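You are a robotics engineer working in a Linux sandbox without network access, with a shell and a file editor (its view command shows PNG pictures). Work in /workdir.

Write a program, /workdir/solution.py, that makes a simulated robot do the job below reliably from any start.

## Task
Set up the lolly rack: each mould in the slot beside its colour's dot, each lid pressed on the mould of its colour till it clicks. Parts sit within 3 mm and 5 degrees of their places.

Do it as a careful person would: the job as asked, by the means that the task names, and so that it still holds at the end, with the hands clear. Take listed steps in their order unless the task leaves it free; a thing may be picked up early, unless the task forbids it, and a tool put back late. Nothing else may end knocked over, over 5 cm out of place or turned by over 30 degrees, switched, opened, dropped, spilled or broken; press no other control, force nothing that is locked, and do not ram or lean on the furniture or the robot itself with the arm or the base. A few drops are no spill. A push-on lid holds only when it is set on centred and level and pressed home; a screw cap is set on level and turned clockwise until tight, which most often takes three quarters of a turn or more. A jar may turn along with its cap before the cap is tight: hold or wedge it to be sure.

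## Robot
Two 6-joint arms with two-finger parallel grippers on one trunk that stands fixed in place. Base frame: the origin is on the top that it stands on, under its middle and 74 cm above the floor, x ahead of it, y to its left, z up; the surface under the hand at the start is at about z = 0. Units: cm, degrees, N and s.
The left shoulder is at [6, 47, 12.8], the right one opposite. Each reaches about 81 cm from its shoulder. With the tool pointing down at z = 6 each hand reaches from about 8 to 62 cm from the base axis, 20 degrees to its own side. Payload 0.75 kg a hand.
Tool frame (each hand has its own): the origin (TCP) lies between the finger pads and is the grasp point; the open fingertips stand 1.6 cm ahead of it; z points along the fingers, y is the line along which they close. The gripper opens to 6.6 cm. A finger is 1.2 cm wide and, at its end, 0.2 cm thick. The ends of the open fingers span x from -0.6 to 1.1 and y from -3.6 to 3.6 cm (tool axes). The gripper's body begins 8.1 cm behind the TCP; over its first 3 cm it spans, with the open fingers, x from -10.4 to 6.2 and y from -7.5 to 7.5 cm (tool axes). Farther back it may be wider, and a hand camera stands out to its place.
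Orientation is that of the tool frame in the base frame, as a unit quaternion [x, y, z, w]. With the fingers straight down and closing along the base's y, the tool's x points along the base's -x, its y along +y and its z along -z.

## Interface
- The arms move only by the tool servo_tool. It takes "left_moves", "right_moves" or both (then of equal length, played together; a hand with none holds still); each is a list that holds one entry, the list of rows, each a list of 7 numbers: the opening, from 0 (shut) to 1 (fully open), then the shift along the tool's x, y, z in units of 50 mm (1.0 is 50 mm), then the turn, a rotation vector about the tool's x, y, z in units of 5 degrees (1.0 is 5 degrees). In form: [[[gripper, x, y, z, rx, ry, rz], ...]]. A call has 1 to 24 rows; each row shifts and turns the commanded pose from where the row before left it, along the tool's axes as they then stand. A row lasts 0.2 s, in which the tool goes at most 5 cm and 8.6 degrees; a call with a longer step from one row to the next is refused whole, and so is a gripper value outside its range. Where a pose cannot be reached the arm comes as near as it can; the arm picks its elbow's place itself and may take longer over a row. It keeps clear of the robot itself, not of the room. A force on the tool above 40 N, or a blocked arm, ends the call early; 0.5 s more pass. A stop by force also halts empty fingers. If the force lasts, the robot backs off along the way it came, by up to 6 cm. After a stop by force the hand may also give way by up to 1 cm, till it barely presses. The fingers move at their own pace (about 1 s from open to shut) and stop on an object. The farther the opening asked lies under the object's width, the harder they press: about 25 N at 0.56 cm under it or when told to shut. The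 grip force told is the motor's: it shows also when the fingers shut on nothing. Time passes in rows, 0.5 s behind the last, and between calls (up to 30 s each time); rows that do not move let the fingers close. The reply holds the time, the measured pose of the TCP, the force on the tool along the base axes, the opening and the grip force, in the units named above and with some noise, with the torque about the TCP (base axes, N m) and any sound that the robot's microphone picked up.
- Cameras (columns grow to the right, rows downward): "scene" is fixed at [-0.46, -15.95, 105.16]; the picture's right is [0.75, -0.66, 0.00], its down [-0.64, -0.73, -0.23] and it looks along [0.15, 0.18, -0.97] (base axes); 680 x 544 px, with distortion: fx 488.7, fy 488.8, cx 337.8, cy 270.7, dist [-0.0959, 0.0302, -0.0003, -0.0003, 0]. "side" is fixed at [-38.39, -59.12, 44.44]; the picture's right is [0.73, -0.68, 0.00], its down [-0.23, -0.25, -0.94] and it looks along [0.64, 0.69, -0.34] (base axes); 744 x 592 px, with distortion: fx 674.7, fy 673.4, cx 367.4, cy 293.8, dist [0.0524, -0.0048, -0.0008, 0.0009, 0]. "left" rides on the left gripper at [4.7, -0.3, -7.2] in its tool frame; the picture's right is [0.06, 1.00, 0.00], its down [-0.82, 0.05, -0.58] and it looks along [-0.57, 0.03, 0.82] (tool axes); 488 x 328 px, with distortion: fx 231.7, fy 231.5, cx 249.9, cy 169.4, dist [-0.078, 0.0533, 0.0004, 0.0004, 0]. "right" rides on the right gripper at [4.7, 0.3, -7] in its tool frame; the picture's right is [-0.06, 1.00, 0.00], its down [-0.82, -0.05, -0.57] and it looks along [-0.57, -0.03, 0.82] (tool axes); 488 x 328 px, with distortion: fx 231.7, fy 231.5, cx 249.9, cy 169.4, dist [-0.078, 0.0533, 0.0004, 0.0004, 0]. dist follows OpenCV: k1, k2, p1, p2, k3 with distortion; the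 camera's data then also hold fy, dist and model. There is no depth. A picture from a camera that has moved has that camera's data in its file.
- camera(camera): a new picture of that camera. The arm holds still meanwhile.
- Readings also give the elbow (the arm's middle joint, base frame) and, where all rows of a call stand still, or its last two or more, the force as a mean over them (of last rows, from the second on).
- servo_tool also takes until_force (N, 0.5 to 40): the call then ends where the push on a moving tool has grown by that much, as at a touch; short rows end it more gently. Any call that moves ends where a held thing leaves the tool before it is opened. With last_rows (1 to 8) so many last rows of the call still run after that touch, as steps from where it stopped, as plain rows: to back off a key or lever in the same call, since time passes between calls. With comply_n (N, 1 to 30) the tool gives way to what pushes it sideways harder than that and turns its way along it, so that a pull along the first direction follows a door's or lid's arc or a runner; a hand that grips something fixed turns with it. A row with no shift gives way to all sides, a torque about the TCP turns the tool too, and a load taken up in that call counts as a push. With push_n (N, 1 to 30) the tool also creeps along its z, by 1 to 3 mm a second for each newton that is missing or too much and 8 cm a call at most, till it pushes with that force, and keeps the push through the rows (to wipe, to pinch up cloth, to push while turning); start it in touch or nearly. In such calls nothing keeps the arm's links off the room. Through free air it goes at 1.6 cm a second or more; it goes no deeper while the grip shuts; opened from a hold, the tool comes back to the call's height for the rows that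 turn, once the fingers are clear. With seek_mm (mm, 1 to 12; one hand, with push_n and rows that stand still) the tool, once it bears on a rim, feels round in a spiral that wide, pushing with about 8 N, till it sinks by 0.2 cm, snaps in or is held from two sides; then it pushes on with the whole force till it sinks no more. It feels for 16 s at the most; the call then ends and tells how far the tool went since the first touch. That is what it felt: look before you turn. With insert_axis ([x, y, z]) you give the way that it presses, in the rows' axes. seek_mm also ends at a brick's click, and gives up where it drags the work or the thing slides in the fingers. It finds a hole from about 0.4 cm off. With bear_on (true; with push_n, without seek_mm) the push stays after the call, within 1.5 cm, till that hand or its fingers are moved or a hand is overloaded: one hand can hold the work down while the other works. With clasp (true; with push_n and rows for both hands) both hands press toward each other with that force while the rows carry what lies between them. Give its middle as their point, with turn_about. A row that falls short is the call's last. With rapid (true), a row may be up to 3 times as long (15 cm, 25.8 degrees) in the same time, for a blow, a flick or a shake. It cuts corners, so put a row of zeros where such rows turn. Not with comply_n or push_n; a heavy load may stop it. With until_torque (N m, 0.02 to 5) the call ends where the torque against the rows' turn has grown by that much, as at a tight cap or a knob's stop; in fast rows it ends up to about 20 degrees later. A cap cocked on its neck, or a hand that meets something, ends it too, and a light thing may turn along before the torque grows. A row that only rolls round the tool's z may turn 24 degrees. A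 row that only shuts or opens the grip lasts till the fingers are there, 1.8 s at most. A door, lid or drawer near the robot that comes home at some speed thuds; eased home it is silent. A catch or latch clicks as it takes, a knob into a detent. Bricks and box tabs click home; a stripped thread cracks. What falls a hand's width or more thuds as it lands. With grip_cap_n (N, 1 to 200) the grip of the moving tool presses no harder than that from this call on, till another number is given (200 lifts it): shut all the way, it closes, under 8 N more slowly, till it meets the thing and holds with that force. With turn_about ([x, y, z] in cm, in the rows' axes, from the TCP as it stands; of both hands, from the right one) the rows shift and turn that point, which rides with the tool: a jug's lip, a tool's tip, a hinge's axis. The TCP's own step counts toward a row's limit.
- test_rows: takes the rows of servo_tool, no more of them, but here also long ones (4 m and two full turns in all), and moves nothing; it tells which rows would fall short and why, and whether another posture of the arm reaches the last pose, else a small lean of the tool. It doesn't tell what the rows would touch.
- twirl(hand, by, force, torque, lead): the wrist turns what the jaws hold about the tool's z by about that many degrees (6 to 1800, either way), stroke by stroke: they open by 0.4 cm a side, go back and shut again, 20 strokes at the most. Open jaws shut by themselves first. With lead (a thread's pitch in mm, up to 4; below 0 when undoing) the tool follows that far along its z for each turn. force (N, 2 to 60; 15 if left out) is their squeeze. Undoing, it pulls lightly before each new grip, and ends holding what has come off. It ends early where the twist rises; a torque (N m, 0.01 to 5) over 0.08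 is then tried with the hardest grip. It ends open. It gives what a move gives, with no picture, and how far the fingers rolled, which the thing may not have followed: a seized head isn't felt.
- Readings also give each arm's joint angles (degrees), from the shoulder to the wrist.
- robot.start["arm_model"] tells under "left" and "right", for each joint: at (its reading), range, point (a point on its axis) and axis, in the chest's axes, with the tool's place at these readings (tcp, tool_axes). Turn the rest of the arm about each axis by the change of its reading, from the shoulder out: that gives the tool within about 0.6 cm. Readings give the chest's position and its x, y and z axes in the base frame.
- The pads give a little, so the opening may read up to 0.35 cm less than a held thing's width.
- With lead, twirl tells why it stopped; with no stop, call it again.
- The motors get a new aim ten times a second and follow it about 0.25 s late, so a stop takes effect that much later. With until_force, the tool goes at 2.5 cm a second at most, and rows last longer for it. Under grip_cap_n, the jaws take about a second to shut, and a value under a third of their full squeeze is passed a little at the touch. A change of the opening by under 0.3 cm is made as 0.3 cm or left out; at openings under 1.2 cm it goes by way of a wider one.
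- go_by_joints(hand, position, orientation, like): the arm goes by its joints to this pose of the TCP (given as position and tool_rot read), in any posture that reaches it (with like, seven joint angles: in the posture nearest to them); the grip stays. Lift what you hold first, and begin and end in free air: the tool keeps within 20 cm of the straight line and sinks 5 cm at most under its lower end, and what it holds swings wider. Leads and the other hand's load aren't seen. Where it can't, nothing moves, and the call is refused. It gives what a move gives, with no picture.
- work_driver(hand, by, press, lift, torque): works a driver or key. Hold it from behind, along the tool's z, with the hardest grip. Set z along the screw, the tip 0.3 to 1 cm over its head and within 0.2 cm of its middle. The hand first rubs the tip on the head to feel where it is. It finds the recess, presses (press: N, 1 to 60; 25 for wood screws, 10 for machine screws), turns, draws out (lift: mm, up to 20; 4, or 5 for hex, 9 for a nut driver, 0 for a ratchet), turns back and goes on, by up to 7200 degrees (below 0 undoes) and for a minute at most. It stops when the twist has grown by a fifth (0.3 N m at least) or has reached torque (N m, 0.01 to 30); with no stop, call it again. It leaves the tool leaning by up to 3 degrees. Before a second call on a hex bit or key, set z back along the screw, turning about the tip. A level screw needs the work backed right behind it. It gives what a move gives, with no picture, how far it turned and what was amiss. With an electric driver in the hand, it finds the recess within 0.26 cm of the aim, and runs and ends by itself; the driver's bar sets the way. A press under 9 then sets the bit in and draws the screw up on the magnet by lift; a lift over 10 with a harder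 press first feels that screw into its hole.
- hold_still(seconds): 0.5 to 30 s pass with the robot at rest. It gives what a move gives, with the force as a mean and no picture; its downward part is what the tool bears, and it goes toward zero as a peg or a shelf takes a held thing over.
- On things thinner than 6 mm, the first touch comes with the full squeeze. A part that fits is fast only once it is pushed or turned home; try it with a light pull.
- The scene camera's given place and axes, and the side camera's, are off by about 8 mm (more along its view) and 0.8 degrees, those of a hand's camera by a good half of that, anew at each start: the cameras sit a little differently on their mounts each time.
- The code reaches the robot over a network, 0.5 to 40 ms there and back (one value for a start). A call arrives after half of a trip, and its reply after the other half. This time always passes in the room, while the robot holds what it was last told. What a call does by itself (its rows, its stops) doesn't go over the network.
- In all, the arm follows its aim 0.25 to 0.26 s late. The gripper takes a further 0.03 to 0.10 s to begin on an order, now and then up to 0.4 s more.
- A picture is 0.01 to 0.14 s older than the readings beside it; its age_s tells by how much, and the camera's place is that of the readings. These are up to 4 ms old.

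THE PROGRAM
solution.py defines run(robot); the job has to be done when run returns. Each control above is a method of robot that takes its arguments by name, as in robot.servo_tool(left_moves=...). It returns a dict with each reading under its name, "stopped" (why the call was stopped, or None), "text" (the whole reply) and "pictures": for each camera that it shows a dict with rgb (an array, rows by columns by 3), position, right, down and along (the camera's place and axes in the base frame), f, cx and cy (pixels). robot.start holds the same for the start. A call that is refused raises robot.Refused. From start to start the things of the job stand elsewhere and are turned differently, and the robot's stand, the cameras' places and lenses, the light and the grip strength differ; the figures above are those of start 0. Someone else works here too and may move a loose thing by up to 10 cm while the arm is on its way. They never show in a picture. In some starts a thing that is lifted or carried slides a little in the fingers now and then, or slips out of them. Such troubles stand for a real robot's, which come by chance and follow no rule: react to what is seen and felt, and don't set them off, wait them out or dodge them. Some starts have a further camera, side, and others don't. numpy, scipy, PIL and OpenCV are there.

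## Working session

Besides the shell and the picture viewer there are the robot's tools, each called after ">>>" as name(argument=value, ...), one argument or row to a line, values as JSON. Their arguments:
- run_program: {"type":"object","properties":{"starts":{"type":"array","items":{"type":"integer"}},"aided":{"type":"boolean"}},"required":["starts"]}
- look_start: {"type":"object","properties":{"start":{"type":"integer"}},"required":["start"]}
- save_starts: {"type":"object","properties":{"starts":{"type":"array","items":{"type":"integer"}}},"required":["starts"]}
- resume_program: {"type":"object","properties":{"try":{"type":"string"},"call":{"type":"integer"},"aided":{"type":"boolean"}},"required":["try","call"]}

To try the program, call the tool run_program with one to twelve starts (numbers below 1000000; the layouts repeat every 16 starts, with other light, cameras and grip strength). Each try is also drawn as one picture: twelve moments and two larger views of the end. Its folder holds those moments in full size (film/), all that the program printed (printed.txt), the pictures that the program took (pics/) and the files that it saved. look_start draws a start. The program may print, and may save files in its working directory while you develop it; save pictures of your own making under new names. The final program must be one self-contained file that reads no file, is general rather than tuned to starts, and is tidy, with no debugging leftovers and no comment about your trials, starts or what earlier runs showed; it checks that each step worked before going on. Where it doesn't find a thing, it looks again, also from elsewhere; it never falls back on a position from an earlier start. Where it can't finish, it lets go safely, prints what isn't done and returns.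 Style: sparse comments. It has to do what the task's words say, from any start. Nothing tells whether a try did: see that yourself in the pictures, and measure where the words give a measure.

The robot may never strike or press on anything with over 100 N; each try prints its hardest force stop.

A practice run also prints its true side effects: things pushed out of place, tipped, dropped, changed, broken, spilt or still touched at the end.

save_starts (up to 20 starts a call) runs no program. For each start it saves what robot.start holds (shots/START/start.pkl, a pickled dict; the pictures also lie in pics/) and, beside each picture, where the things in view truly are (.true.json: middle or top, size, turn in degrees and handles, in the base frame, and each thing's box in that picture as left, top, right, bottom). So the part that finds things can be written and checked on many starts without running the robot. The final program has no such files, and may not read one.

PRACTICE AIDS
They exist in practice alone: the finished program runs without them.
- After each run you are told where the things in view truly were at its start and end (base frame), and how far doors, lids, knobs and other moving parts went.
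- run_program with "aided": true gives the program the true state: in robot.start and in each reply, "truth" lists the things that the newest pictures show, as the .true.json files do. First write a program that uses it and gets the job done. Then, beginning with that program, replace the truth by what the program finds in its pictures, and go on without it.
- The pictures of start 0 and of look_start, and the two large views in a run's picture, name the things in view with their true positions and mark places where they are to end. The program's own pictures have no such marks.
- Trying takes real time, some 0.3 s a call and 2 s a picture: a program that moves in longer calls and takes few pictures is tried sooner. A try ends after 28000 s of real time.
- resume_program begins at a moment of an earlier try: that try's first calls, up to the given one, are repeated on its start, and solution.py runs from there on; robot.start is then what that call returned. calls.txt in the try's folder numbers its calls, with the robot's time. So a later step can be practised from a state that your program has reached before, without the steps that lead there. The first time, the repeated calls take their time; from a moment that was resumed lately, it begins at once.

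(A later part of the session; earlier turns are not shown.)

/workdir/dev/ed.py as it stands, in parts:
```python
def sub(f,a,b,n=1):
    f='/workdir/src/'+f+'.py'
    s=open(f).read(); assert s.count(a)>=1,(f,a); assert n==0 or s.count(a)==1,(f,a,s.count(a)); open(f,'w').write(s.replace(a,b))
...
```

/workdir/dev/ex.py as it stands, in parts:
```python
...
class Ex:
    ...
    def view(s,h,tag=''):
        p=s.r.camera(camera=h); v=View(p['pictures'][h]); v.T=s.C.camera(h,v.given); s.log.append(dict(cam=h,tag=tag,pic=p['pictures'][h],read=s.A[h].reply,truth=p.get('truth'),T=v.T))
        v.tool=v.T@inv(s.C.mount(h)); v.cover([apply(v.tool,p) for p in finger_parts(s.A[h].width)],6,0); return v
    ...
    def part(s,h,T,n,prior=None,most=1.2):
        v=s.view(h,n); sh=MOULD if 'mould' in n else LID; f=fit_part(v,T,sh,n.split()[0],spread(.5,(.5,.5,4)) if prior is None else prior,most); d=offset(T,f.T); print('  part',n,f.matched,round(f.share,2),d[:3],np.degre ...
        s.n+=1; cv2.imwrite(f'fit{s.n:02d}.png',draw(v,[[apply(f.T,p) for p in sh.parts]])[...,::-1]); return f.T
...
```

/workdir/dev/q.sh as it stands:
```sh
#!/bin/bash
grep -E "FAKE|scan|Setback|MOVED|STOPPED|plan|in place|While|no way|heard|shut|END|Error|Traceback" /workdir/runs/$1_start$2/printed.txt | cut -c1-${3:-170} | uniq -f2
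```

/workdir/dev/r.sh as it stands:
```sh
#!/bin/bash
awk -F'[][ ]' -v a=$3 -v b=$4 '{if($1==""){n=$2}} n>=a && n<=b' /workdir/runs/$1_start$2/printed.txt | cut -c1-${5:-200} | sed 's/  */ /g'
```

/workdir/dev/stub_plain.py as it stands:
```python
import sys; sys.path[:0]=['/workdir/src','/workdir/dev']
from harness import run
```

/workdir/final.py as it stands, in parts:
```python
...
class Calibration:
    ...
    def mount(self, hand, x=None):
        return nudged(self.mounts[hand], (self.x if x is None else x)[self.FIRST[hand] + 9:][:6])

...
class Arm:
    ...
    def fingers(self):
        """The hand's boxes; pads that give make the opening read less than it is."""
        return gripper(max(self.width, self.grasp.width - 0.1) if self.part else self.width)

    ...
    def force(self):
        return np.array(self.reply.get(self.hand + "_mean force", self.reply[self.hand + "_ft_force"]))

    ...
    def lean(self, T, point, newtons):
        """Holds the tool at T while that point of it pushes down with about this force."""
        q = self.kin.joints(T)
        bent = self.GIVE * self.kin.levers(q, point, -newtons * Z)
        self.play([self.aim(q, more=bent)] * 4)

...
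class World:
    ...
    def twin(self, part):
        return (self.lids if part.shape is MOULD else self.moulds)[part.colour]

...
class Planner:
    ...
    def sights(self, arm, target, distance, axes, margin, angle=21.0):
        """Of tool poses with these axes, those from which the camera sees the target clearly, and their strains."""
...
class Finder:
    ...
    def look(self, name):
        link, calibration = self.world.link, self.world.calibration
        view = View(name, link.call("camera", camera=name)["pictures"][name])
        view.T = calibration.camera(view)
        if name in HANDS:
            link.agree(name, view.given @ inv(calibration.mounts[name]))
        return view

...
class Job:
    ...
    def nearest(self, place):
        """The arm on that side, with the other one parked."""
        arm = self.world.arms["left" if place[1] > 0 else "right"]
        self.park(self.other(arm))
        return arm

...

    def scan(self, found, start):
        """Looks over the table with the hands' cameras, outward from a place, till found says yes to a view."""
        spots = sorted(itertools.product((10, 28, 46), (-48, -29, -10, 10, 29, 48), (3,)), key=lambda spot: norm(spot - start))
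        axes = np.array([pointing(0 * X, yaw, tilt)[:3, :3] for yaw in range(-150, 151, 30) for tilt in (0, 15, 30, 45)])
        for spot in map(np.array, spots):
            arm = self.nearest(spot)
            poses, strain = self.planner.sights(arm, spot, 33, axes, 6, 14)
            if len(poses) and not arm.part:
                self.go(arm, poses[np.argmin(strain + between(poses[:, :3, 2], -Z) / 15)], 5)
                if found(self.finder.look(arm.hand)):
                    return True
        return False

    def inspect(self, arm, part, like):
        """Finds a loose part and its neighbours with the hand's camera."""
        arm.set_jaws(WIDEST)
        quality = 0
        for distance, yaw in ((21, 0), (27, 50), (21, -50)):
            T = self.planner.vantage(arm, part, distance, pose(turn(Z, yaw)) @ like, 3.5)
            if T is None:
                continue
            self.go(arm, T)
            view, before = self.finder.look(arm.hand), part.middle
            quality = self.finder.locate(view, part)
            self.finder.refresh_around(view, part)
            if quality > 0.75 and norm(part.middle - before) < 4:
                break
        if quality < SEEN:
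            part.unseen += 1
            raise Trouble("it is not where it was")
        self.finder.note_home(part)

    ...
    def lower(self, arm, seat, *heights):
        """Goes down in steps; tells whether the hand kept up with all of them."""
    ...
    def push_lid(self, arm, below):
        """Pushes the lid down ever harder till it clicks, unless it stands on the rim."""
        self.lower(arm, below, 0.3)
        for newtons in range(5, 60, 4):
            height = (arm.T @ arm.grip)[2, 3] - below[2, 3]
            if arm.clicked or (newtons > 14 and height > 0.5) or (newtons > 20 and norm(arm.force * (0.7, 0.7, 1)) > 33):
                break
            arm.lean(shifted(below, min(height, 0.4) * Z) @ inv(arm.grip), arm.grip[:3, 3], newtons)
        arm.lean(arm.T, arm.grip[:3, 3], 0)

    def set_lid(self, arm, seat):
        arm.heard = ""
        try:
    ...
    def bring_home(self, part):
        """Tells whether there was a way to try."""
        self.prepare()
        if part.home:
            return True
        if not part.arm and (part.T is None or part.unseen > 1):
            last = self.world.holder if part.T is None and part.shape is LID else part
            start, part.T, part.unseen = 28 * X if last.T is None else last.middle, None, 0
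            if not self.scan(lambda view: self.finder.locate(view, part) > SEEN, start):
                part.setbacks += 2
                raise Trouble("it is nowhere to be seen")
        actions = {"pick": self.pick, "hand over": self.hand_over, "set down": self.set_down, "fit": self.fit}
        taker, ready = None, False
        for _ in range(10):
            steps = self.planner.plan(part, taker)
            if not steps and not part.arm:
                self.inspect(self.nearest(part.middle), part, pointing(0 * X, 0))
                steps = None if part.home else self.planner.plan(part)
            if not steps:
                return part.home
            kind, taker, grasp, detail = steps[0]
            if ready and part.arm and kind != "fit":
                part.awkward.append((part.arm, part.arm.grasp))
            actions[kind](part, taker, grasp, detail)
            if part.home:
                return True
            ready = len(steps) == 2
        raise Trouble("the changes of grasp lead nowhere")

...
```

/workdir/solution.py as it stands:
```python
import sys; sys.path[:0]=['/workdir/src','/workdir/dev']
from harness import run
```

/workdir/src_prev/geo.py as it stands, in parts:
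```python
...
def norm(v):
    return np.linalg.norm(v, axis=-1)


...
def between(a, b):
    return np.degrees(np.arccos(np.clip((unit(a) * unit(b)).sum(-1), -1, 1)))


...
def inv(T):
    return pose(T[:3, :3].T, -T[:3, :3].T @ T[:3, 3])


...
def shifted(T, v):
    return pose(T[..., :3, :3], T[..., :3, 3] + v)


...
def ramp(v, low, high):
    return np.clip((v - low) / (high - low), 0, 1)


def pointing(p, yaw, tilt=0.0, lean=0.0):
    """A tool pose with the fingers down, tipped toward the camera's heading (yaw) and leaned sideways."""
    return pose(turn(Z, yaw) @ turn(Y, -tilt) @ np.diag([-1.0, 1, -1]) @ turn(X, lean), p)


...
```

View /workdir/dev/a.png

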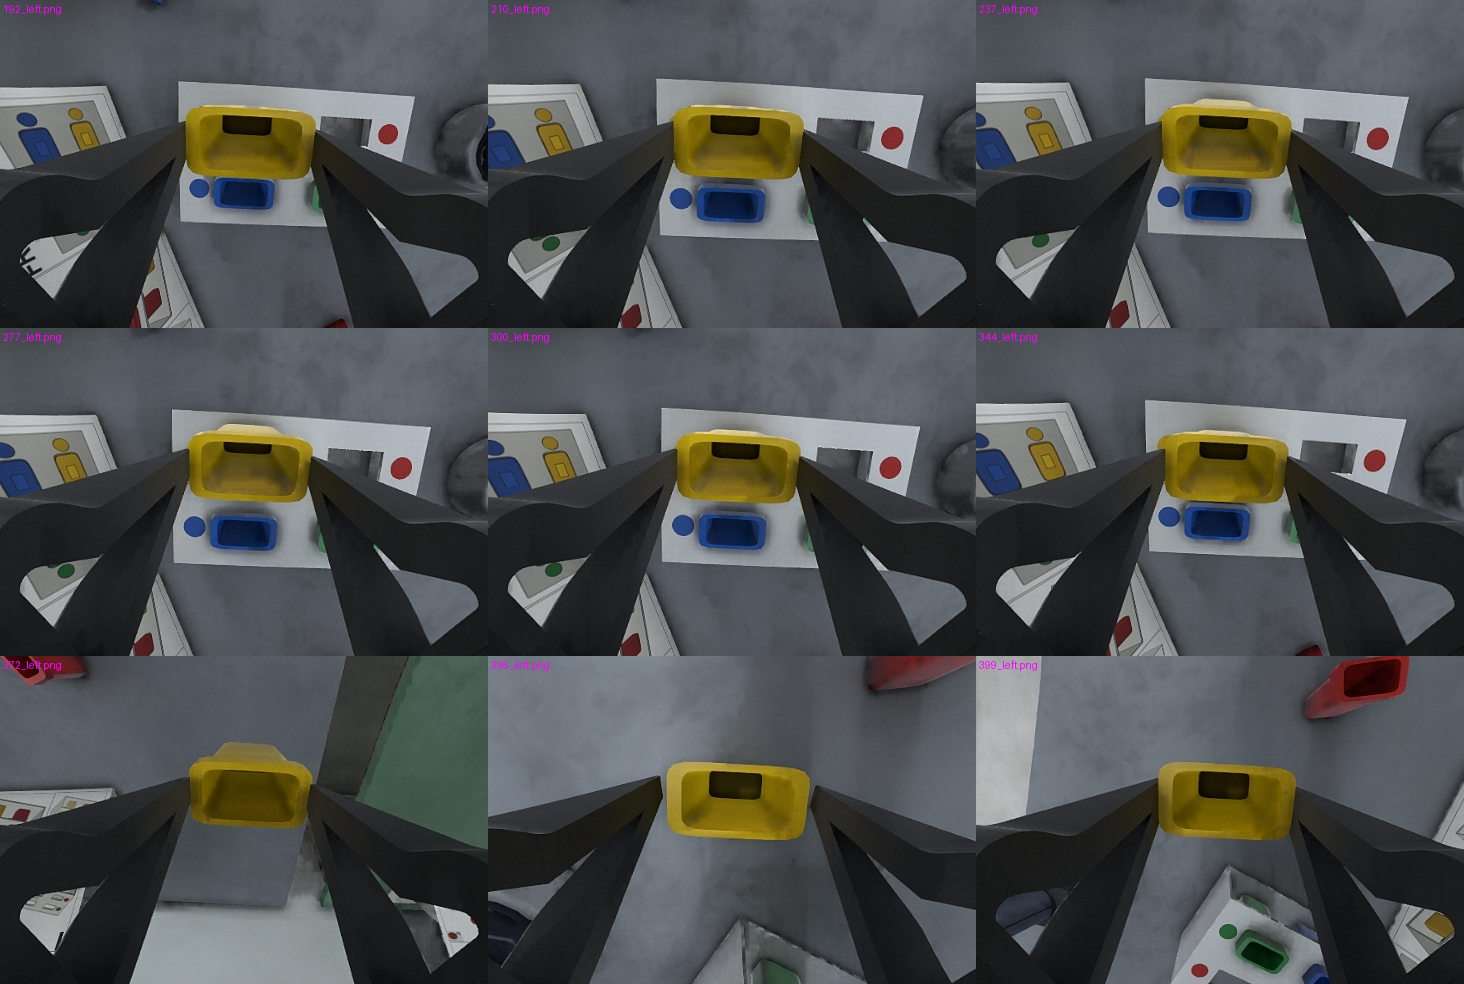

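```bash
cd /workdir; cat dev/ed.py; cat dev/shaken.py; cat dev/replay.py; dev/q.sh 020 89 150 | sed -n 1,200p | awk -F'[][ ]' '{if($1==""){n=$2}} n>=300 && n<=560'
```

```text
def sub(f,a,b,n=1):
    f='/workdir/src/'+f+'.py'
    s=open(f).read(); assert s.count(a)>=1,(f,a); assert n==0 or s.count(a)==1,(f,a,s.count(a)); open(f,'w').write(s.replace(a,b))
def between(f,a,b,new):
    f='/workdir/src/'+f+'.py'
    s=open(f).read(); i=s.index(a); j=s.index(b,i) if b else len(s); open(f,'w').write(s[:i]+new+s[j:])
"""Development only: falsifies beliefs now and then, to exercise the searching."""
from harness import *
import harness
R={}
def jolt():
    g=R['g']; a=g.uniform(0,360); return turn(Z,a)[:,0]*g.uniform(3,10), g.uniform(-25,25)
def moved(T):
    d,yaw=jolt(); return pose(turn(Z,yaw)@T[:3,:3],T[:3,3]+d),d
def b_pick(s,part,*a):
    if R['g'].random()<0.05: part.T,d=moved(part.T); P('FAKE before inspect',part,d)
def b_take(s,arm,part,*a):
    if not part.arm and R['g'].random()<0.03: part.T,d=moved(part.T); P('FAKE before take',part,d)
def b_fit(s,part,*a):
    if R['g'].random()<0.05:
        W=s.world; d,yaw=jolt(); W.calibration.x[36:39]+=(d[0],d[1],math.radians(yaw/2)); W.rack.T=pose(turn(Z,yaw/2)@W.rack.T[:3,:3],W.rack.T[:3,3]+d); P('FAKE rack',d,yaw/2)
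wrap(Job,'pick',None,b_pick); wrap(Job,'take',None,b_take); wrap(Job,'fit',None,b_fit)
def a_prep(s,r,c):
    if sys._getframe(3).f_code.co_name=='bring_home' and R['g'].random()<0.15:
        p=sys._getframe(3).f_locals['part']
        if not p.arm and not p.home: p.T=None; P('FAKE unseen',p)
wrap(Job,'prepare',a_prep)
def b_prep(s):
    if s.world.rack.T is not None and R['g'].random()<0.02: R['blind']=1; P('FAKE rack hidden from the scene camera')
wrap(Job,'prepare',None,b_prep)
_fr=Finder.find_rack
def fr(s,v):
    if v.name=='scene' and R.pop('blind',0): s.world.rack.unseen+=1; return False
    return _fr(s,v)
Finder.find_rack=fr
wrap(Job,'scan',lambda s,r,c,*a:P('scan',r))
def run(robot):
    R['g']=np.random.default_rng(int(abs(robot.start['left_position'][0]*100+robot.start['right_position'][1]*1000)))
    harness.run(robot)
import plan as planmod
_follow=Arm.follow
def follow(s,path,*a,**k):
    g=R['g']
    if s.part and s.part.arm is s and not a and not k and R.get('drops',0)<2 and g.random()<0.17:
        R['drops']=R.get('drops',0)+1
        pts=[s.q,*path]; u=min(g.uniform(0.2,1.4),0.999)*len(path); i=int(u)
        _follow(s,list(path[:i])+[pts[i]+(pts[i+1]-pts[i])*(u-i)])
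        P('FAKE drop',s.part,'at',s.T[:3,3]); s.set_jaws(min(WIDEST,s.width+1.5)); s.set_jaws(0); raise Trouble('fake drop')
    return _follow(s,path,*a,**k)
Arm.follow=follow
_run=run
def run(robot):
    if int(robot.start['left_position'][0]*100)%2: planmod.SET_DOWN=20; print('FAKE no set-down')
    _run(robot)
def b_lower(s,arm,seat,*h):
    if arm.part.shape is LID and h[0]==5.4 and R.get('loose',0)<1 and R['g'].random()<0.15:
        R['loose']=1; P('FAKE slip over the mould',arm.part); arm.set_jaws(arm.width+1.5); arm.set_jaws(0); raise Trouble('fake slip')
wrap(Job,'lower',None,b_lower)
from dv import *
from job import *
import glob,os
def load(run,call,s="*"):
    d=glob.glob('/workdir/runs/%03d_start%s'%(run,s))[0]
    st=pickle.load(open(d+'/start.pkl','rb')); J=Job(Fake(st)); W=J.world
    s=pickle.load(open(d+'/st/%03d.pkl'%call,'rb'))
    W.calibration.x,W.calibration.P,W.dots=s["x"],s["P"],s["dots"]; W.link.note(s["reply"])
    for t,(T,home,hand) in zip((W.rack,W.holder,W.leaflet,*W.parts),s['things']):
        t.T,t.home=T,home
        if hand: W.arms[hand].hold(t,s['grips'][hand])
    k=sorted(int(x[:-4]) for x in os.listdir(d+'/st')).index(call)
    f=sorted((x for x in glob.glob(d+'/pics/*.png') if '/000_' not in x),key=lambda x:int(x.split('/')[-1].split('_')[0]))[k]; name=f.split('_')[-1][:-4]
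    data=json.load(open(f[:-4]+'.json')); data['rgb']=cv2.imread(f)[...,::-1]
    data=data.get('camera',data) if isinstance(data.get('camera'),dict) else data
    v=View(name,data); v.T=W.calibration.camera(v)
    if name in HANDS: W.link.tools[name]=v.given@inv(W.calibration.mounts[name])
    return J,W,v
import re
def lines(run,s,pat):
    return [(int(m[1]),l.rstrip()) for l in open('/workdir/runs/%03d_start%s/printed.txt'%(run,s)) if (m:=re.match(r'\[(\d+) ',l)) and re.search(pat,l)]
[303 478s] plan blue lid set down R Tx90 > hand over L Hy0 > fit
[311 494s] plan blue lid pick R Tx90 > hand over L Hy0 > fit
[323 508s]    shut 0.88
[325 511s] plan blue lid hand over L Hy0 > fit
[338 529s]    shut 1.09
[342 537s] plan blue lid fit
[344 540s] FAKE slip over the mould blue lid
[346 542s]    shut 0.00
Setback with the blue lid: fake slip.
[354 552s] FAKE unseen blue lid
[387 603s] scan False
Setback with the blue lid: it is nowhere to be seen.
[422 655s] scan True
[422 655s] plan blue lid pick L Hy0 > fit
[437 673s]    shut 1.09
[439 675s] plan blue lid fit
[440 677s] FAKE drop blue lid at [31.32 18.9  20.29]
[442 679s]    shut 0.00
Setback with the blue lid: fake drop.
[450 689s] FAKE unseen green lid
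[452 692s] scan True
[452 692s] plan green lid pick R Hx0 > hand over L Tx-75 > set down R Tx90 > hand over L Hy0 > fit
[465 709s]    shut 1.67
[467 712s] plan green lid hand over L Tx-75 > set down R Tx90 > hand over L Hy0 > fit
[488 742s]    shut 0.82
[492 750s] plan green lid set down R Tx90 > hand over L Hy0 > fit
[501 769s] plan green lid pick R Tx90 > hand over L Hy0 > fit
[514 791s]    shut 0.99
[516 794s] plan green lid hand over L Hy0 > fit
[533 816s]    shut 1.09
[537 824s] plan green lid fit
[554 848s]     heard: snap
The green lid is in place.
```

```bash
cd /workdir; dev/r.sh 020 89 342 425 170 | grep -v "rack scene"; ls runs/020_start89/ov | awk -F_ '$1>=350 && $1<=425' | tr '\n' ' '
```

```text
[342 537s] plan blue lid fit
[344 540s] rack left True share 0.96 n 65 moved [-0.02 0.01 -0.01 -0.04 -0.13 -0.12]
[344 540s] held blue lid q 0.90 w 1.09 change [ 0.01 -0.01 0.01 3.29 0. 0.56] vs Hy0 [-0.04 0.04 0.02 1.17 -0.83 0.23] true [30.7, 19.4, 16.5] yaw -15.0 tilt
[344 540s] FAKE slip over the mould blue lid
[346 542s] shut 0.00
Setback with the blue lid: fake slip.
[354 552s] survey bl:? gl:39,-25/2 yl:25,-36/105 rl:24,-8/105 
[354 552s] FAKE unseen blue lid
[356 556s] locate blue lid q 0.00 False False true [30.8, 19.3, 9.0] yaw -14.0 tilt 0
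[358 558s] locate blue lid q 0.00 False False true [30.8, 19.3, 9.0] yaw -14.0 tilt 0
[360 561s] locate blue lid q 0.00 False False true [30.8, 19.3, 9.0] yaw -14.0 tilt 0
[362 564s] locate blue lid q 0.00 False False true [30.8, 19.3, 9.0] yaw -14.0 tilt 0
[364 567s] locate blue lid q 0.00 False False true [30.8, 19.3, 9.0] yaw -14.0 tilt 0
[366 571s] locate blue lid q 0.00 False False true [30.8, 19.3, 9.0] yaw -14.0 tilt 0
[368 575s] locate blue lid q 0.00 False False true [30.8, 19.3, 9.0] yaw -14.0 tilt 0
[370 578s] locate blue lid q 0.00 False False true [30.8, 19.3, 9.0] yaw -14.0 tilt 0
[373 584s] locate blue lid q 0.00 False False true [30.8, 19.3, 9.0] yaw -14.0 tilt 0
[375 586s] locate blue lid q 0.00 False False true [30.8, 19.3, 9.0] yaw -14.0 tilt 0
[377 589s] locate blue lid q 0.00 False False true [30.8, 19.3, 9.0] yaw -14.0 tilt 0
[379 592s] locate blue lid q 0.00 False False true [30.8, 19.3, 9.0] yaw -14.0 tilt 0
[381 595s] locate blue lid q 0.00 False False true [30.8, 19.3, 9.0] yaw -14.0 tilt 0
[383 598s] locate blue lid q 0.00 False False true [30.8, 19.3, 9.0] yaw -14.0 tilt 0
[385 601s] locate blue lid q 0.00 False False true [30.8, 19.3, 9.0] yaw -14.0 tilt 0
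[387 603s] locate blue lid q 0.00 False False true [30.8, 19.3, 9.0] yaw -14.0 tilt 0
[387 603s] scan False
Setback with the blue lid: it is nowhere to be seen.
[393 609s] survey bl:? gl:39,-25/2 yl:25,-36/105 rl:24,-8/105 
[395 613s] locate blue lid q 0.00 False False true [30.8, 19.3, 9.0] yaw -14.0 tilt 0
[397 615s] locate blue lid q 0.00 False False true [30.8, 19.3, 9.0] yaw -14.0 tilt 0
[399 618s] locate blue lid q 0.00 False False true [30.8, 19.3, 9.0] yaw -14.0 tilt 0
[401 621s] locate blue lid q 0.00 False False true [30.8, 19.3, 9.0] yaw -14.0 tilt 0
[403 624s] locate blue lid q 0.00 False False true [30.8, 19.3, 9.0] yaw -14.0 tilt 0
[405 628s] locate blue lid q 0.00 False False true [30.8, 19.3, 9.0] yaw -14.0 tilt 0
[407 631s] locate blue lid q 0.00 False False true [30.8, 19.3, 9.0] yaw -14.0 tilt 0
[409 634s] locate blue lid q 0.00 False False true [30.8, 19.3, 9.0] yaw -14.0 tilt 0
[412 640s] locate blue lid q 0.00 False False true [30.8, 19.3, 9.0] yaw -14.0 tilt 0
[414 643s] locate blue lid q 0.00 False False true [30.8, 19.3, 9.0] yaw -14.0 tilt 0
[416 646s] locate blue lid q 0.00 False False true [30.8, 19.3, 9.0] yaw -14.0 tilt 0
[418 648s] locate blue lid q 0.00 False False true [30.8, 19.3, 9.0] yaw -14.0 tilt 0
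[420 651s] locate blue lid q 0.00 False False true [30.8, 19.3, 9.0] yaw -14.0 tilt 0
[422 655s] locate blue lid q 0.69 (array([30.78, 19.11, 8.63]), 4) False true [30.8, 19.3, 9.0] yaw -14.0 tilt 0
[422 655s] scan True
[422 655s] plan blue lid pick L Hy0 > fit
[425 659s] locate blue lid q 0.73 (array([30.91, 19.33, 8.86]), 5) 0.54 true [30.8, 19.3, 9.0] yaw -14.0 tilt 0
[425 659s] rack left True share 1.00 n 85 moved [ 0.02 -0.02 -0. -0.09 0.02 -0.07]
354_scene.jpg 393_scene.jpg 422_left.jpg 425_left.jpg 
```

```bash
cd /workdir; cat src/vision.py src/world.py
```

```text
from kin import *


# Pictures and the fitting of shapes to them.

TINTS = {"red": (0, 11, 17, 0.30, 0.50), "yellow": (47, 9, 13, 0.36, 0.56), "green": (132, 24, 36, 0.18, 0.36),
         "blue": (222, 14, 24, 0.25, 0.45), "wood": (27, 8, 12, 0.2, 0.32)}


def sample(image, uv, outside=None):
    uv = np.asarray(uv, np.float32)
    border = {"borderMode": cv2.BORDER_REPLICATE} if outside is None else {"borderValue": outside}
    if uv.ndim == 2:
        return sample(image, uv[None], outside)[0] if len(uv) else np.zeros(0)
    return cv2.remap(image, uv[..., 0], uv[..., 1], cv2.INTER_LINEAR, **border)


def fill(mask, outlines, grow=0):
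    """Paints the convex hulls of sets of pixels."""
    for uv in outlines:
        hull = cv2.convexHull(np.rint(np.clip(uv, -3000, 3000) * 4).astype(np.int32))
        cv2.fillConvexPoly(mask, hull, 1, shift=2)
        if grow:
            cv2.polylines(mask, [hull], True, 1, 2 * grow, shift=2)
    return mask


class View:
    """A white-balanced picture with its camera's lens and pose, and the boxes that may block the sight."""

    def __init__(self, name, data):
        self.name = name
        rgb = np.asarray(data["rgb"])[:, :, :3].astype(np.float32)
        self.size = np.array(rgb.shape[1::-1])
        some = rgb[::4, ::4].reshape(-1, 3)
        grey = some[(some.max(1) > 45) & (some.max(1) < 245) & (np.ptp(some, axis=1) < 0.3 * some.max(1))]
        if len(grey) > 200:
            rgb /= np.median(grey / grey.mean(1, keepdims=True), axis=0) ** np.float32(0.7)
        self.rgb = rgb
        self.hue, self.saturation, self.value = cv2.split(cv2.cvtColor(cv2.GaussianBlur(rgb, (0, 0), 0.6), cv2.COLOR_RGB2HSV))
        self.light, self.white = np.log(self.value + 5), np.log(rgb.min(2) + 60)
        self.tints = {}
        self.f = np.array([data["f"], data.get("fy", data["f"])], float)
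        self.c = np.array([data["cx"], data["cy"]], float)
        self.dist = np.array(data.get("dist", np.zeros(5)), float)
        u, _, vt = np.linalg.svd(np.array([data["right"], data["down"], data["along"]], float).T)
        self.T = self.given = pose(u @ vt, data["position"])
        self.blockers, self.glare = TABLE, False

    @property
    def eye(self):
        return self.T[:3, 3]

    def tint(self, colour, faint=False):
        """How surely each pixel has that colour, from 0 to 1; with faint, a pale sheen of it counts too."""
        if colour not in self.tints:
            hue, near, far, pale, full = TINTS[colour]
            alike = ramp(np.abs((self.hue - hue + 180) % 360 - 180), far, near)
            sure = alike * ramp(self.saturation, pale, full) * ramp(self.saturation * self.value, 6, 13)
            self.tints[colour] = sure, 0.6 * sure + 0.4 * alike * ramp(self.saturation * self.value / (self.value + 15), 0.02, 0.16)
        return self.tints[colour][faint]

    def local(self, pts):
        return (pts - self.eye) @ self.T[:3, :3]

    def scale(self, point):
        """Pixels per cm there."""
        return self.f[0] / max(self.local(point)[2], 3)

    def project(self, pts):
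        cam = self.local(pts)
        n = cam[..., :2] / np.maximum(cam[..., 2:], 0.3)
        x, y = n[..., 0], n[..., 1]
        k1, k2, p1, p2, k3 = self.dist
        r2 = np.minimum(x * x + y * y, 1.9)
        bent = n * (1 + r2 * (k1 + r2 * (k2 + r2 * k3)))[..., None]
        bent[..., 0] += 2 * p1 * x * y + p2 * (r2 + 2 * x * x)
        bent[..., 1] += 2 * p2 * x * y + p1 * (r2 + 2 * y * y)
        return bent * self.f + self.c

    def ray(self, uv):
        K = np.array([[self.f[0], 0, self.c[0]], [0, self.f[1], self.c[1]], [0, 0, 1]])
        return unit(self.T[:3, :3] @ np.append(cv2.undistortPoints(np.array([[uv]], float), K, self.dist), 1))

    def on_plane(self, uv, z):
        d = self.ray(uv)
        return self.eye + d * (z - self.eye[2]) / min(d[2], -1e-3)

    def within(self, uv, border=3):
        return ((uv > border) & (uv < self.size - 1 - border)).all(-1)

    def shows(self, pts):
        return self.within(self.project(pts)) & (self.local(pts)[:, 2] > 1) & ~hidden(self.eye, pts, self.blockers)

    def mask(self, pieces, grow=0):
        ahead = [p for p in pieces if self.local(p)[:, 2].max() > 0.5]
        return fill(np.zeros(self.size[::-1], np.uint8), [self.project(p) for p in ahead], grow) > 0


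def along_loop(view, loop, spacing):
    """Points along a closed line in space, their pixels and outward normals in the picture."""
    uv = view.project(loop)
    step = np.roll(uv, -1, 0) - uv
    length = np.minimum(norm(step), 600) + 1e-9
    ends = np.cumsum(length)
    s = np.arange(spacing / 2, ends[-1], spacing)
    i = np.searchsorted(ends, s)
    t = 1 - (ends[i] - s) / length[i]
    far = np.maximum(view.local(loop)[:, 2], 0.3)
    t = t * far[i] / (t * far[i] + (1 - t) * np.roll(far, -1)[i])
    pts = loop[i] + t[:, None] * (np.roll(loop, -1, 0) - loop)[i]
    sense = np.sign(np.sum(uv[:, 0] * step[:, 1] - uv[:, 1] * step[:, 0]))
    return pts, view.project(pts), sense * unit(step[i, ::-1] * (1, -1))


def inside(polygon, uv):
    edge, to = np.roll(polygon, -1, 0) - polygon, uv[:, None] - polygon
    side = edge[:, 0] * to[..., 1] - edge[:, 1] * to[..., 0]
    return (side >= 0).all(1) | (side <= 0).all(1)


def hull_of(view, piece):
    return piece[cv2.convexHull(view.project(piece).astype(np.float32), returnPoints=False)[:, 0]]


def outline(view, pieces, spacing):
    """Points on the silhouette of a union of convex pieces."""
    loops = [hull_of(view, p) for p in pieces]
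    hulls = [view.project(loop) for loop in loops]
    found = []
    for k, loop in enumerate(loops):
        pts, uv, normals = along_loop(view, loop, spacing)
        keep = np.ones(len(pts), bool)
        for hull in hulls[:k] + hulls[k + 1:]:
            keep &= ~inside(hull, uv + 2 * normals)
        found.append((pts[keep], uv[keep], normals[keep]))
    return [np.vstack(column) for column in zip(*found)]


def find_edges(view, image, pts, uv, normals, reach, least):
    """Looks along each normal for where the image falls. Gives the points that have such an edge, the normals,
    the edges' distances in pixels, their weights, and how many points were looked at."""
    keep = view.shows(pts) & view.within(uv, reach / 2 + 3)
    pts, uv, normals = pts[keep], uv[keep], normals[keep]
    if not len(pts):
        return pts, normals, np.zeros(0), np.zeros(0), 0
    t = np.arange(-reach - 3, reach + 3.1, 0.5)
    across = uv[:, None] + t[None, :, None] * normals[:, None]
    total = np.cumsum(sample(image, across), axis=1)
    k = np.arange(6, len(t) - 6)
    fall = (total[:, k - 1] - total[:, k - 5] - total[:, k + 4] + total[:, k]) / 4
    best = np.argmax(fall * (1 - 0.35 * np.abs(t[k]) / reach), axis=1)
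    rows = np.arange(len(pts))
    strength, best = fall[rows, best], best + 6
    near = sample(view.rgb, across)[rows[:, None], best[:, None] + np.arange(-5, 6)]
    change = near[:, 0] + near[:, 1] - near[:, -1] - near[:, -2]
    slope = np.maximum(np.einsum("ijk,ik->ij", near[:, :-2] - near[:, 2:], change), 0) ** 2
    distance = t[best] + slope @ np.arange(-2, 2.1, 0.5) / (slope.sum(1) + 1e-6)
    good = strength > least
    return pts[good], normals[good], distance[good], np.minimum(strength[good] / (2.5 * least), 1), len(pts)


def rack_lines(view, T):
    """The rack top's edges with the normals pointing away from the white."""
    spacing = np.clip(0.5 * view.scale(T[:3, 3]), 2.5, 6)
    pts, uv, normals = along_loop(view, apply(T, ring(10.5, 6.5, 0)), spacing)
    side = ((view.project(pts - RACK_TOP * T[:3, 2]) - uv) * normals).sum(1)
    keep = (side < 0) | (side > 12)  # a side wall seen as a thin strip blurs the edge
    found = [(pts[keep], uv[keep], normals[keep])]
    for sx, sy in QUADRANTS:
        for loop, (x, y), share in ((ring(*SLOT_HALF, 0), SLOT, 1.0), (ring(DOT_RADIUS, DOT_RADIUS, 0, DOT_RADIUS), DOT, 0.5)):
            pts, uv, normals = along_loop(view, apply(T, loop + (sx * x, sy * y, 0)), spacing * share)
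            found.append((pts, uv, -normals))
    pts, uv, normals = (np.vstack(column) for column in zip(*found))
    keep = ~hidden(view.eye, pts + 0.5 * unit(pts - view.eye), view.blockers)  # also what a collar only just covers
    return pts[keep], uv[keep], normals[keep]


def creases(view, shape, T, spacing, reach):
    """The lines within a part seen from above, with the normals pointing to their dark side."""
    rim, *floor = (apply(T, crease) for crease in shape.creases)
    pts, uv, normals = along_loop(view, rim, spacing)
    if floor:
        inner, at, way = along_loop(view, floor[0], spacing)
        keep, also, way = slice(None), inside(view.project(rim), at + (reach + 2) * way), -way
    else:
        handle = hull_of(view, shape.at(T)[0])
        inner, at, way = along_loop(view, handle, spacing / 1.5)
        keep = ~inside(view.project(handle), uv)
        also = inside(view.project(rim), at + (reach + 2) * way) & ((inner - T[:3, 3]) @ T[:3, 2] < 1.2)
    return [np.vstack([a[keep], b[also]]) for a, b in ((pts, inner), (uv, at), (-normals, way))]


def edges_of(view, shape, colour, T, reach):
    if shape is RACK:
        return find_edges(view, view.white, *rack_lines(view, T), reach, 0.05)
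    if shape is LEAFLET:
        return find_edges(view, view.white, *along_loop(view, apply(T, PAGE), 6), reach, 0.15)
    spacing = np.clip((0.6 if shape is HOLDER else 0.25) * view.scale(T[:3, 3]), 2, 8 if shape is HOLDER else 5)
    pts, uv, normals = outline(view, shape.at(T), spacing)
    if shape is HOLDER or spacing < 2.5 or between(T[:3, 2], view.eye - T[:3, 3]) > 60:
        return find_edges(view, view.tint(colour, reach <= 5), pts, uv, normals, reach, 0.1)
    # Sides seen at a grazing angle mirror what lies beyond them.
    height = (pts - T[:3, 3]) @ T[:3, 2] - shape.creases[0][0, 2]
    keep = (height > -0.05) | (between(T[:3, 2], view.eye - pts) > 28) | ((height < -2) & (not view.glare))
    found = [find_edges(view, view.tint(colour, reach <= 5), pts[keep], uv[keep], normals[keep], reach, 0.1)]
    if reach <= 8:
        least = 0.1 if shape.name == "mould" else 0.06
        found.append(find_edges(view, view.light, *creases(view, shape, T, spacing, reach), reach, least))
    return [np.concatenate(column) for column in list(zip(*found))[:4]] + [sum(f[4] for f in found)]


class Fit:
    """Moves the pose T till the edges of its shape lie on those in the pictures. Holds the pose, what the
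    pictures alone tell about it, and how many of its edges were found."""

    def __init__(self, views, shape, colour, T, prior, reaches=(10, 7, 5, 3, 2, 2), expected=None):
        expected, pull = T if expected is None else expected, np.linalg.inv(prior)
        for reach in reaches:
            rows, misses, weights, looked = [], [], [], 0
            for view in views:
                pts, normals, distance, weight, count = edges_of(view, shape, colour, T, reach)
                uv = view.project(pts)
                slope = np.stack([((view.project(pts + 0.01 * e) - uv) * normals).sum(1) / 0.01 for e in (X, Y, Z)], 1)
                rows.append(np.hstack([slope, np.cross(pts - T[:3, 3], slope)]))
                misses.append(distance)
                weights.append(weight * min(1.0, 40 / max(len(pts), 1)))
                looked += count
            J, miss, weight = np.vstack(rows), np.concatenate(misses), np.concatenate(weights)
            step, back = np.zeros(6), offset(T, expected)
            for scale in (reach, reach / 2, reach / 4, reach / 4):
                w = weight / (1 + ((miss - J @ step) / scale) ** 2) / 0.5 ** 2
                self.information = J.T @ (J * w[:, None])
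                step = np.linalg.solve(self.information + pull, J.T @ (w * miss) + pull @ back)
            T = nudged(T, step)
        self.T, self.matched = T, int((np.abs(miss - J @ step) < 1.0).sum())
        self.looked, self.share = looked, self.matched / max(looked, 1)


def slid(view, shape, colour, T, most):
    """T moved across the view, by up to so many cm, to where its lines best meet edges."""
    if shape is RACK:
        (pts, uv, normals), image, cap = rack_lines(view, T), view.white, 0.4
    else:
        (pts, uv, normals), image, cap = outline(view, shape.at(T), 3.0), view.tint(colour), 1.0
    scale = view.scale(T[:3, 3])
    pixels = min(most * scale, 70)
    stride = max(1.5, pixels / 14)
    steps = np.arange(-pixels, pixels + 0.1, stride)
    shifts = np.stack(np.meshgrid(steps, steps), -1).reshape(-1, 2)
    keep = np.flatnonzero(view.shows(pts))
    keep = keep[::1 + len(keep) // 160]
    if len(keep) < 8:
        return T
    at, n = uv[keep] + shifts[:, None], normals[keep] * max(2.0, stride)
    score = (np.clip(sample(image, at - n) - sample(image, at + n), -cap / 2, cap) * view.within(at)).sum(1)
    return shifted(T, view.T[:3, :2] @ shifts[np.argmax(score * (1 - 0.15 * norm(shifts) / pixels))] / scale)


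def reaches(view, T, within):
    """How far to look for edges in the rounds of a fit, in pixels, when the pose is known to within so many cm."""
    first = np.clip(within * view.scale(T[:3, 3]), 3, 16)
    return [int(r) for r in np.geomspace(first, 2, 6).round()]
from arm import *


class Thing:
    def __init__(self, shape, colour=None):
        self.shape, self.colour = shape, colour
        self.T = self.arm = None
        self.home = self.clicked = False
        self.setbacks = self.unseen = self.misses = 0
        self.failed, self.awkward = [], []  # holds with which picking it up went wrong, and that proved no good for the fit
        self.drift = np.zeros(3)  # how it strayed on its way down to the slot
        self.margin = 0.12  # the room that the hand's roomy boxes have to keep at its pick and its fit

    def __str__(self):
        return "%s %s" % (self.colour, self.shape.name)

    @property
    def middle(self):
        return apply(self.T, self.shape.middle)

    @property
    def looks(self):
        """The shape as it appears; gripped across its head, a part gives."""
        if self.arm and self.arm.grasp.across and self.arm.grasp.head:
            return self.shape.squeezed(np.clip((self.arm.width + 0.12) / self.arm.grasp.width, 0.8, 1))
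        return self.shape

    @property
    def boxes(self):
        return placed(self.T, self.shape.boxes)


class World:
    """Where the arms and the things are believed to be."""

    def __init__(self, robot):
        self.link, self.calibration = Link(robot), Calibration(robot.start)
        self.arms = {h: Arm(self.link, self.calibration, h) for h in HANDS}
        self.rack, self.holder, self.leaflet = Thing(RACK), Thing(HOLDER, "wood"), Thing(LEAFLET)
        self.moulds, self.lids = ({c: Thing(shape, c) for c in COLOURS} for shape in (MOULD, LID))
        self.parts = [*self.moulds.values(), *self.lids.values()]
        self.dots = {}

    def seat(self, colour, rack=None):
        sx, sy = self.dots[colour]
        return (self.rack.T if rack is None else rack) @ pose(p=(sx * SLOT[0], sy * SLOT[1], COLLAR))

    def twin(self, part):
        return (self.lids if part.shape is MOULD else self.moulds)[part.colour]

    def things(self):
        """All whose place is known; what is held or home moves with its hand or the rack."""
        for part in self.parts:
            if part.arm:
                part.T = part.arm.T @ part.arm.grip
            elif part.home:
                part.T = self.seat(part.colour)
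        return [t for t in (self.rack, self.holder, self.leaflet, *self.parts) if t.T is not None]

    def hand_boxes(self, arm, without=()):
        """The boxes of a hand and its load, in the tool frame."""
        if arm.part and arm.part not in without:
            return np.vstack([arm.fingers, placed(arm.grip, arm.part.shape.boxes)])
        return arm.fingers

    def arm_boxes(self, arm, q, hand):
        upper, fore, tool, _ = arm.kin.frames(q)
        return np.concatenate([placed(upper, UPPER_ARM), placed(fore, FOREARM), placed(tool, hand)], -3)

    def boxes(self, without=(), arms=()):
        """What stands about, and these arms as they are now."""
        return np.vstack([TABLE, TRUNK, *(t.boxes for t in self.things() if t not in without and not t.arm),
                          *(self.arm_boxes(arm, arm.q, self.hand_boxes(arm, without)) for arm in arms)])

    def gauge(self, arm, hand, around, most=4.0):
        """A function that tells how far the arm, with these boxes for its hand, keeps clear in given postures."""
        bases = np.vstack([a.kin.base for a in self.arms.values()])

        def free(q):
            boxes = self.arm_boxes(arm, q, hand)
            least = np.minimum(clearance(boxes, around, most), clearance(boxes[..., 2:, :, :], bases, most))
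            camera = boxes[..., 2 + 2 * len(FINGER) + 2, :, :].reshape(-1, 4, 4)
            own = [separation(camera, boxes[..., k, :, :].reshape(-1, 4, 4)).reshape(least.shape) for k in (0, 1)]
            return np.minimum(least, 2 * np.minimum(*own))
        return free
```

```bash
cd /workdir; rm -rf src_prev; cp -r src src_prev; cat > /tmp/e.py <<'E'
import sys; sys.path.insert(0,'/workdir/dev')
from ed import *
between('job','    def scan(self, found, start):','    def inspect(', '''    def scan(self, found, start):
        """Looks at a place from aslant, then down on the table outward from there, till found says yes to a view."""
        spots = sorted(np.array(list(itertools.product((10, 28, 46), (-48, -29, -10, 10, 29, 48), (3,)))), key=lambda spot: norm(spot - start))
        axes = np.array([pointing(0 * X, yaw, tilt)[:3, :3] for yaw in range(-150, 151, 30) for tilt in (-45, -30, 0, 15, 30, 45)])
        for spot, distance, slant in [(start, 27, 45)] * 2 + [(spot, 33, 0) for spot in spots]:
            arm = self.nearest(spot)
            poses, strain = self.planner.sights(arm, spot, distance, axes, 6, 14)
            if len(poses) and not arm.part:
                eyes = (poses @ self.world.calibration.mount(arm.hand))[:, :3, 3]
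                same = ramp(between(eyes - spot, arm.T[:3, 3] - spot), 45, 0) * (slant > 0)
                cost = strain + np.abs(between(eyes - spot, Z) - slant) / 12 + 3 * same + self.planner.random.random(len(poses))
                self.go(arm, poses[np.argmin(cost)], 5)
                if found(self.finder.look(arm.hand)):
                    return True
        return False

''')
sub('job','''            last = self.world.holder if part.T is None and part.shape is LID else part
''','''            last = self.world.twin(part) if part.shape is LID else part  # a lid on its mould shows only from the side
''')
between('job','        self.lower(arm, below, 0.3)\n','        arm.lean(arm.T, arm.grip','''        self.lower(arm, below, 0.3)
        last = math.inf
        for newtons in range(5, 60, 4):
            height = (arm.T @ arm.grip)[2, 3] - below[2, 3]
            strained = norm(arm.force * (0.7, 0.7, 1)) > 33 or (height < last - 0.5 and arm.force[2] > 15)
            if arm.clicked or (newtons > 14 and height > 0.5) or (newtons > 20 and strained):
                break
            arm.lean(shifted(below, min(height, 0.4) * Z) @ inv(arm.grip), arm.grip[:3, 3], newtons)
            last = height
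''')
sub('job','"""Pushes the lid down ever harder till it clicks, unless it stands on the rim."""','"""Pushes the lid down ever harder till it clicks, unless it stands on the rim or slides in the fingers."""')
E
python3 /tmp/e.py; cat src/geo.py | sed -n 1,166p
```

```text
"""Sets up the lolly rack: each mould in the slot by its colour's dot, then each lid pressed onto its mould."""

import heapq
import itertools
import math

import cv2
import numpy as np
from scipy.spatial.transform import Rotation

X, Y, Z = np.eye(3)
HANDS = ("left", "right")
OTHER = {"left": "right", "right": "left"}


class Trouble(Exception):
    """A step did not work out."""


# Poses are 4 x 4 matrices in cm; small changes are six numbers: a shift and a rotation vector.

def norm(v):
    return np.linalg.norm(v, axis=-1)


def unit(v):
    v = np.asarray(v, float)
    return v / np.maximum(norm(v), 1e-12)[..., None]


def rot(vec):
    return cv2.Rodrigues(np.asarray(vec, float).reshape(3, 1))[0]


def rotvec(R):
    return Rotation.from_matrix(R).as_rotvec()


def turn(axis, degrees):
    return rot(unit(axis) * math.radians(degrees))


def between(a, b):
    return np.degrees(np.arccos(np.clip((unit(a) * unit(b)).sum(-1), -1, 1)))


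def pose(R=np.eye(3), p=(0, 0, 0)):
    T = np.zeros(np.broadcast_shapes(np.shape(R)[:-2], np.shape(p)[:-1]) + (4, 4))
    T[..., :3, :3], T[..., :3, 3], T[..., 3, 3] = R, p, 1
    return T


def inv(T):
    return pose(T[:3, :3].T, -T[:3, :3].T @ T[:3, 3])


def apply(T, pts):
    return np.asarray(pts, float) @ T[:3, :3].T + T[:3, 3]


def shifted(T, v):
    return pose(T[..., :3, :3], T[..., :3, 3] + v)


def backed(T, distance):
    return shifted(T, -distance * T[..., :3, 2])


def nudged(T, d):
    """T shifted by d[:3] and turned about its own origin by d[3:], both in the outer frame."""
    return pose(rot(d[3:]) @ T[:3, :3], T[:3, 3] + d[:3])


def offset(A, B):
    """The d with nudged(A, d) == B."""
    return np.concatenate([B[:3, 3] - A[:3, 3], rotvec(B[:3, :3] @ A[:3, :3].T)])


def gap(A, B):
    """Distance in cm and angle in degrees between poses."""
    cosine = ((A[..., :3, :3] * B[..., :3, :3]).sum((-1, -2)) - 1) / 2
    return norm(A[..., :3, 3] - B[..., :3, 3]), np.degrees(np.arccos(np.clip(cosine, -1, 1)))


def line(A, B, count):
    """So many poses from A, which is left out, to B."""
    d = offset(A, B)
    return np.array([nudged(A, d * (i + 1) / count) for i in range(count)])


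def flat(x, y, yaw, z=0.0):
    return pose(turn(Z, yaw), (x, y, z))


def yaw_of(T):
    return math.degrees(math.atan2(T[1, 0], T[0, 0]))


def spread(shift, degrees, R=np.eye(3), lever=np.zeros(3)):
    """Covariance of a pose from its deviations along and about the axes R; the lever leads from the pivot to it."""
    both = np.block([[R, np.cross(R.T, lever).T], [0 * R, R]])
    sigma = np.concatenate([np.broadcast_to(shift, 3), np.radians(np.broadcast_to(degrees, 3))])
    return both @ np.diag(sigma ** 2) @ both.T


def ramp(v, low, high):
    return np.clip((v - low) / (high - low), 0, 1)


def pointing(p, yaw, tilt=0.0, lean=0.0):
    """A tool pose with the fingers down, tipped toward the camera's heading (yaw) and leaned sideways."""
    return pose(turn(Z, yaw) @ turn(Y, -tilt) @ np.diag([-1.0, 1, -1]) @ turn(X, lean), p)


# A box is a pose whose last row holds its half sizes.

def box(x, y, z):
    low, high = np.array([x, y, z], float).T
    B = pose(p=(low + high) / 2)
    B[3, :3] = (high - low) / 2
    return B


def placed(T, boxes):
    T, boxes = np.asarray(T)[..., None, :, :], np.asarray(boxes)
    out = np.empty(T.shape[:-3] + boxes.shape)
    out[..., :3, :], out[..., 3, :] = T[..., :3, :3] @ boxes[:, :3], boxes[:, 3]
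    out[..., :3, 3] += T[..., :3, 3]
    return out


def corners(B):
    return apply(B, np.array(list(itertools.product((-1, 1), repeat=3))) * B[3, :3])


def bottom(boxes):
    return (boxes[..., 2, 3] - (np.abs(boxes[..., 2, :3]) * boxes[..., 3, :3]).sum(-1)).min(-1)


def separation(a, b):
    """Lower bounds on the distances between paired boxes, below zero where they overlap."""
    u, v = a[:, :3, :3].transpose(0, 2, 1), b[:, :3, :3].transpose(0, 2, 1)
    axes = np.concatenate([u, v, unit(np.cross(u[:, :, None], v[:, None]).reshape(-1, 9, 3) + 1e-6)], 1)
    apart = np.abs(axes @ (a[:, :3, 3:] - b[:, :3, 3:]))
    for c in (a, b):
        apart -= np.abs(axes @ c[:, :3, :3]) @ c[:, 3, :3, None]
    return apart.max((1, 2))


def clearance(A, B, most=4.0):
    """The least distance of each set of boxes in A from the boxes B, up to the given most."""
    each = A.reshape(-1, 4, 4)
    local = each[:, :3, 3] @ B[:, :3, :3] - B[:, None, :3, 3] @ B[:, :3, :3]
    j, i = np.nonzero(norm(np.maximum(np.abs(local) - B[:, None, 3, :3], 0)) - norm(each[:, 3, :3]) < most)
    least = np.full(len(each), float(most))
    np.minimum.at(least, i, separation(each[i], B[j]))
    return least.reshape(A.shape[:-2]).min(-1)


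def hidden(eye, pts, boxes):
    """Whether a box stands between the eye and each point."""
    start = (eye - boxes[:, None, :3, 3]) @ boxes[:, :3, :3]
    way = (pts - eye) @ boxes[:, :3, :3] + 1e-9
    t0, t1 = (-boxes[:, None, 3, :3] - start) / way, (boxes[:, None, 3, :3] - start) / way
    near, far = np.minimum(t0, t1).max(-1), np.maximum(t0, t1).min(-1)
    return ((near < far) & (near > 0) & (near < 1 - 0.3 / norm(pts - eye))).any(0)
```

```bash
cd /workdir; cat > /tmp/e.py <<'E'
import sys; sys.path.insert(0,'/workdir/dev')
from ed import *
between('job','        spots = sorted(np.array(list(itertools.product((10, 28','    def inspect(', '''        spots = np.array(list(itertools.product((10, 28, 46), (-48, -29, -10, 10, 29, 48), (3,))))
        axes = np.array([pointing(0 * X, yaw, tilt)[:3, :3] for yaw in range(-150, 151, 30) for tilt in (-45, -30, 0, 15, 30, 45)])
        for spot, distance, slant in [(start, 27, 45)] * 2 + [(spot, 33, 0) for spot in spots[np.argsort(norm(spots - start))]]:
            arm = self.nearest(spot)
            poses, strain = self.planner.sights(arm, spot, distance, axes, 6, 14)
            if len(poses) and not arm.part:
                mount = self.world.calibration.mount(arm.hand)[:, 3]
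                sights, same = (poses @ mount)[:, :3] - spot, (arm.T @ mount)[:3] - spot
                cost = strain + np.abs(between(sights, Z) - slant) / 12 + slant / 15 * ramp(between(sights, same), 45, 0)
                self.go(arm, poses[np.argmin(cost + self.planner.random.random(len(poses)))], 5)
                if found(self.finder.look(arm.hand)):
                    return True
        return False

''')
E
python3 /tmp/e.py; cp dev/stub_plain.py solution.py; sed -n 345,356p runs/020_start89/calls.txt; cat src/calib.py
```

```text
345 540.9 s servo_tool
346 542.1 s servo_tool
347 542.8 s go_by_joints
348 544.0 s servo_tool
349 546.4 s servo_tool
350 547.2 s go_by_joints
351 550.5 s servo_tool
352 551.3 s go_by_joints
353 552.0 s go_by_joints
354 552.1 s camera
355 555.9 s servo_tool
356 555.9 s camera
from vision import *


class Calibration:
    """A Kalman filter over what the readings leave out: each arm's joint offsets and sag, each camera's
    mount, and the place of the rack, which serves as the target."""

    JOINTS = np.radians([0.6, 1.0, 1.2, 2.2, 2.5, 2.2, 1.0, 1.0, 0.8])
    MOUNT = np.r_[[0.3] * 3, np.radians([0.3] * 3)]
    SCENE = np.r_[0.6, 0.6, 1.0, np.radians([0.6] * 3)]
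    FIRST = {"left": 0, "right": 15, "scene": 30}
    TARGET = slice(36, 39)

    def __init__(self, start):
        self.arms = {h: Kinematics(start, h) for h in HANDS}
        self.mounts = {h: inv(tool_pose(start, h)) @ View(h, start["pictures"][h]).given for h in HANDS}
        self.x = np.zeros(39)
        self.P = np.diag(np.r_[self.JOINTS, self.MOUNT, self.JOINTS, self.MOUNT, self.SCENE, 1, 1, 1] ** 2)

    def rack(self, x=None):
        x, y, yaw = (self.x if x is None else x)[self.TARGET]
        return flat(x, y, math.degrees(yaw), RACK_TOP)

    def set_rack(self, T, within):
        self.x[self.TARGET] = T[0, 3], T[1, 3], math.radians(yaw_of(T))
        self.P[self.TARGET, :] = self.P[:, self.TARGET] = 0
        self.P[self.TARGET, self.TARGET] = np.diag([within, within, within / 15]) ** 2

    def let_rack_drift(self, by):
        self.P[self.TARGET, self.TARGET] += np.diag([by, by, by / 10]) ** 2

    def slack(self, hand, q, x):
        """True less read joint angles."""
        own = x[self.FIRST[hand]:][:9]
        return np.degrees(own[:6] + self.arms[hand].load(q) * (0, own[6], own[7], own[8], own[8], 0))

    def true(self, hand, read, x=None):
        q = self.arms[hand].joints(read)
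        return self.arms[hand].forward(q + self.slack(hand, q, self.x if x is None else x))

    def reading(self, hand, q):
        """The joint readings at which the arm truly has the posture q."""
        return q - self.slack(hand, q, self.x)

    def mount(self, hand, x=None):
        return nudged(self.mounts[hand], (self.x if x is None else x)[self.FIRST[hand] + 9:][:6])

    def camera(self, view, x=None):
        x = self.x if x is None else x
        if view.name == "scene":
            return nudged(view.given, x[30:36])
        return self.true(view.name, view.given @ inv(self.mounts[view.name]), x) @ self.mount(view.name, x)

    def expect(self, view):
        """Where the rack should appear in the view, the slopes of that pose, and its covariance."""
        def predict(x):
            return view.T @ inv(self.camera(view, x)) @ self.rack(x)
        H, now, first = np.zeros((6, len(self.x))), predict(self.x), self.FIRST[view.name]
        for i in [*range(first, first + (6 if view.name == "scene" else 15)), 36, 37, 38]:
            H[:, i] = offset(now, predict(self.x + 1e-4 * np.eye(len(self.x))[i])) / 1e-4
        return now, H, H @ self.P @ H.T

    def see_rack(self, view, found):
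        """Takes in a fit of the rack, unless it is too far from what is believed."""
        expected, H, S = self.expect(view)
        S = S + np.linalg.inv(found.information + np.linalg.inv(spread(5, 20))) + spread(0.1, 0.2)
        miss = offset(expected, found.T)
        if miss @ np.linalg.solve(S, miss) > 30:
            return False
        K = self.P @ H.T @ np.linalg.inv(S)
        self.x, self.P = self.x + K @ miss, self.P - K @ S @ K.T
        return True
```

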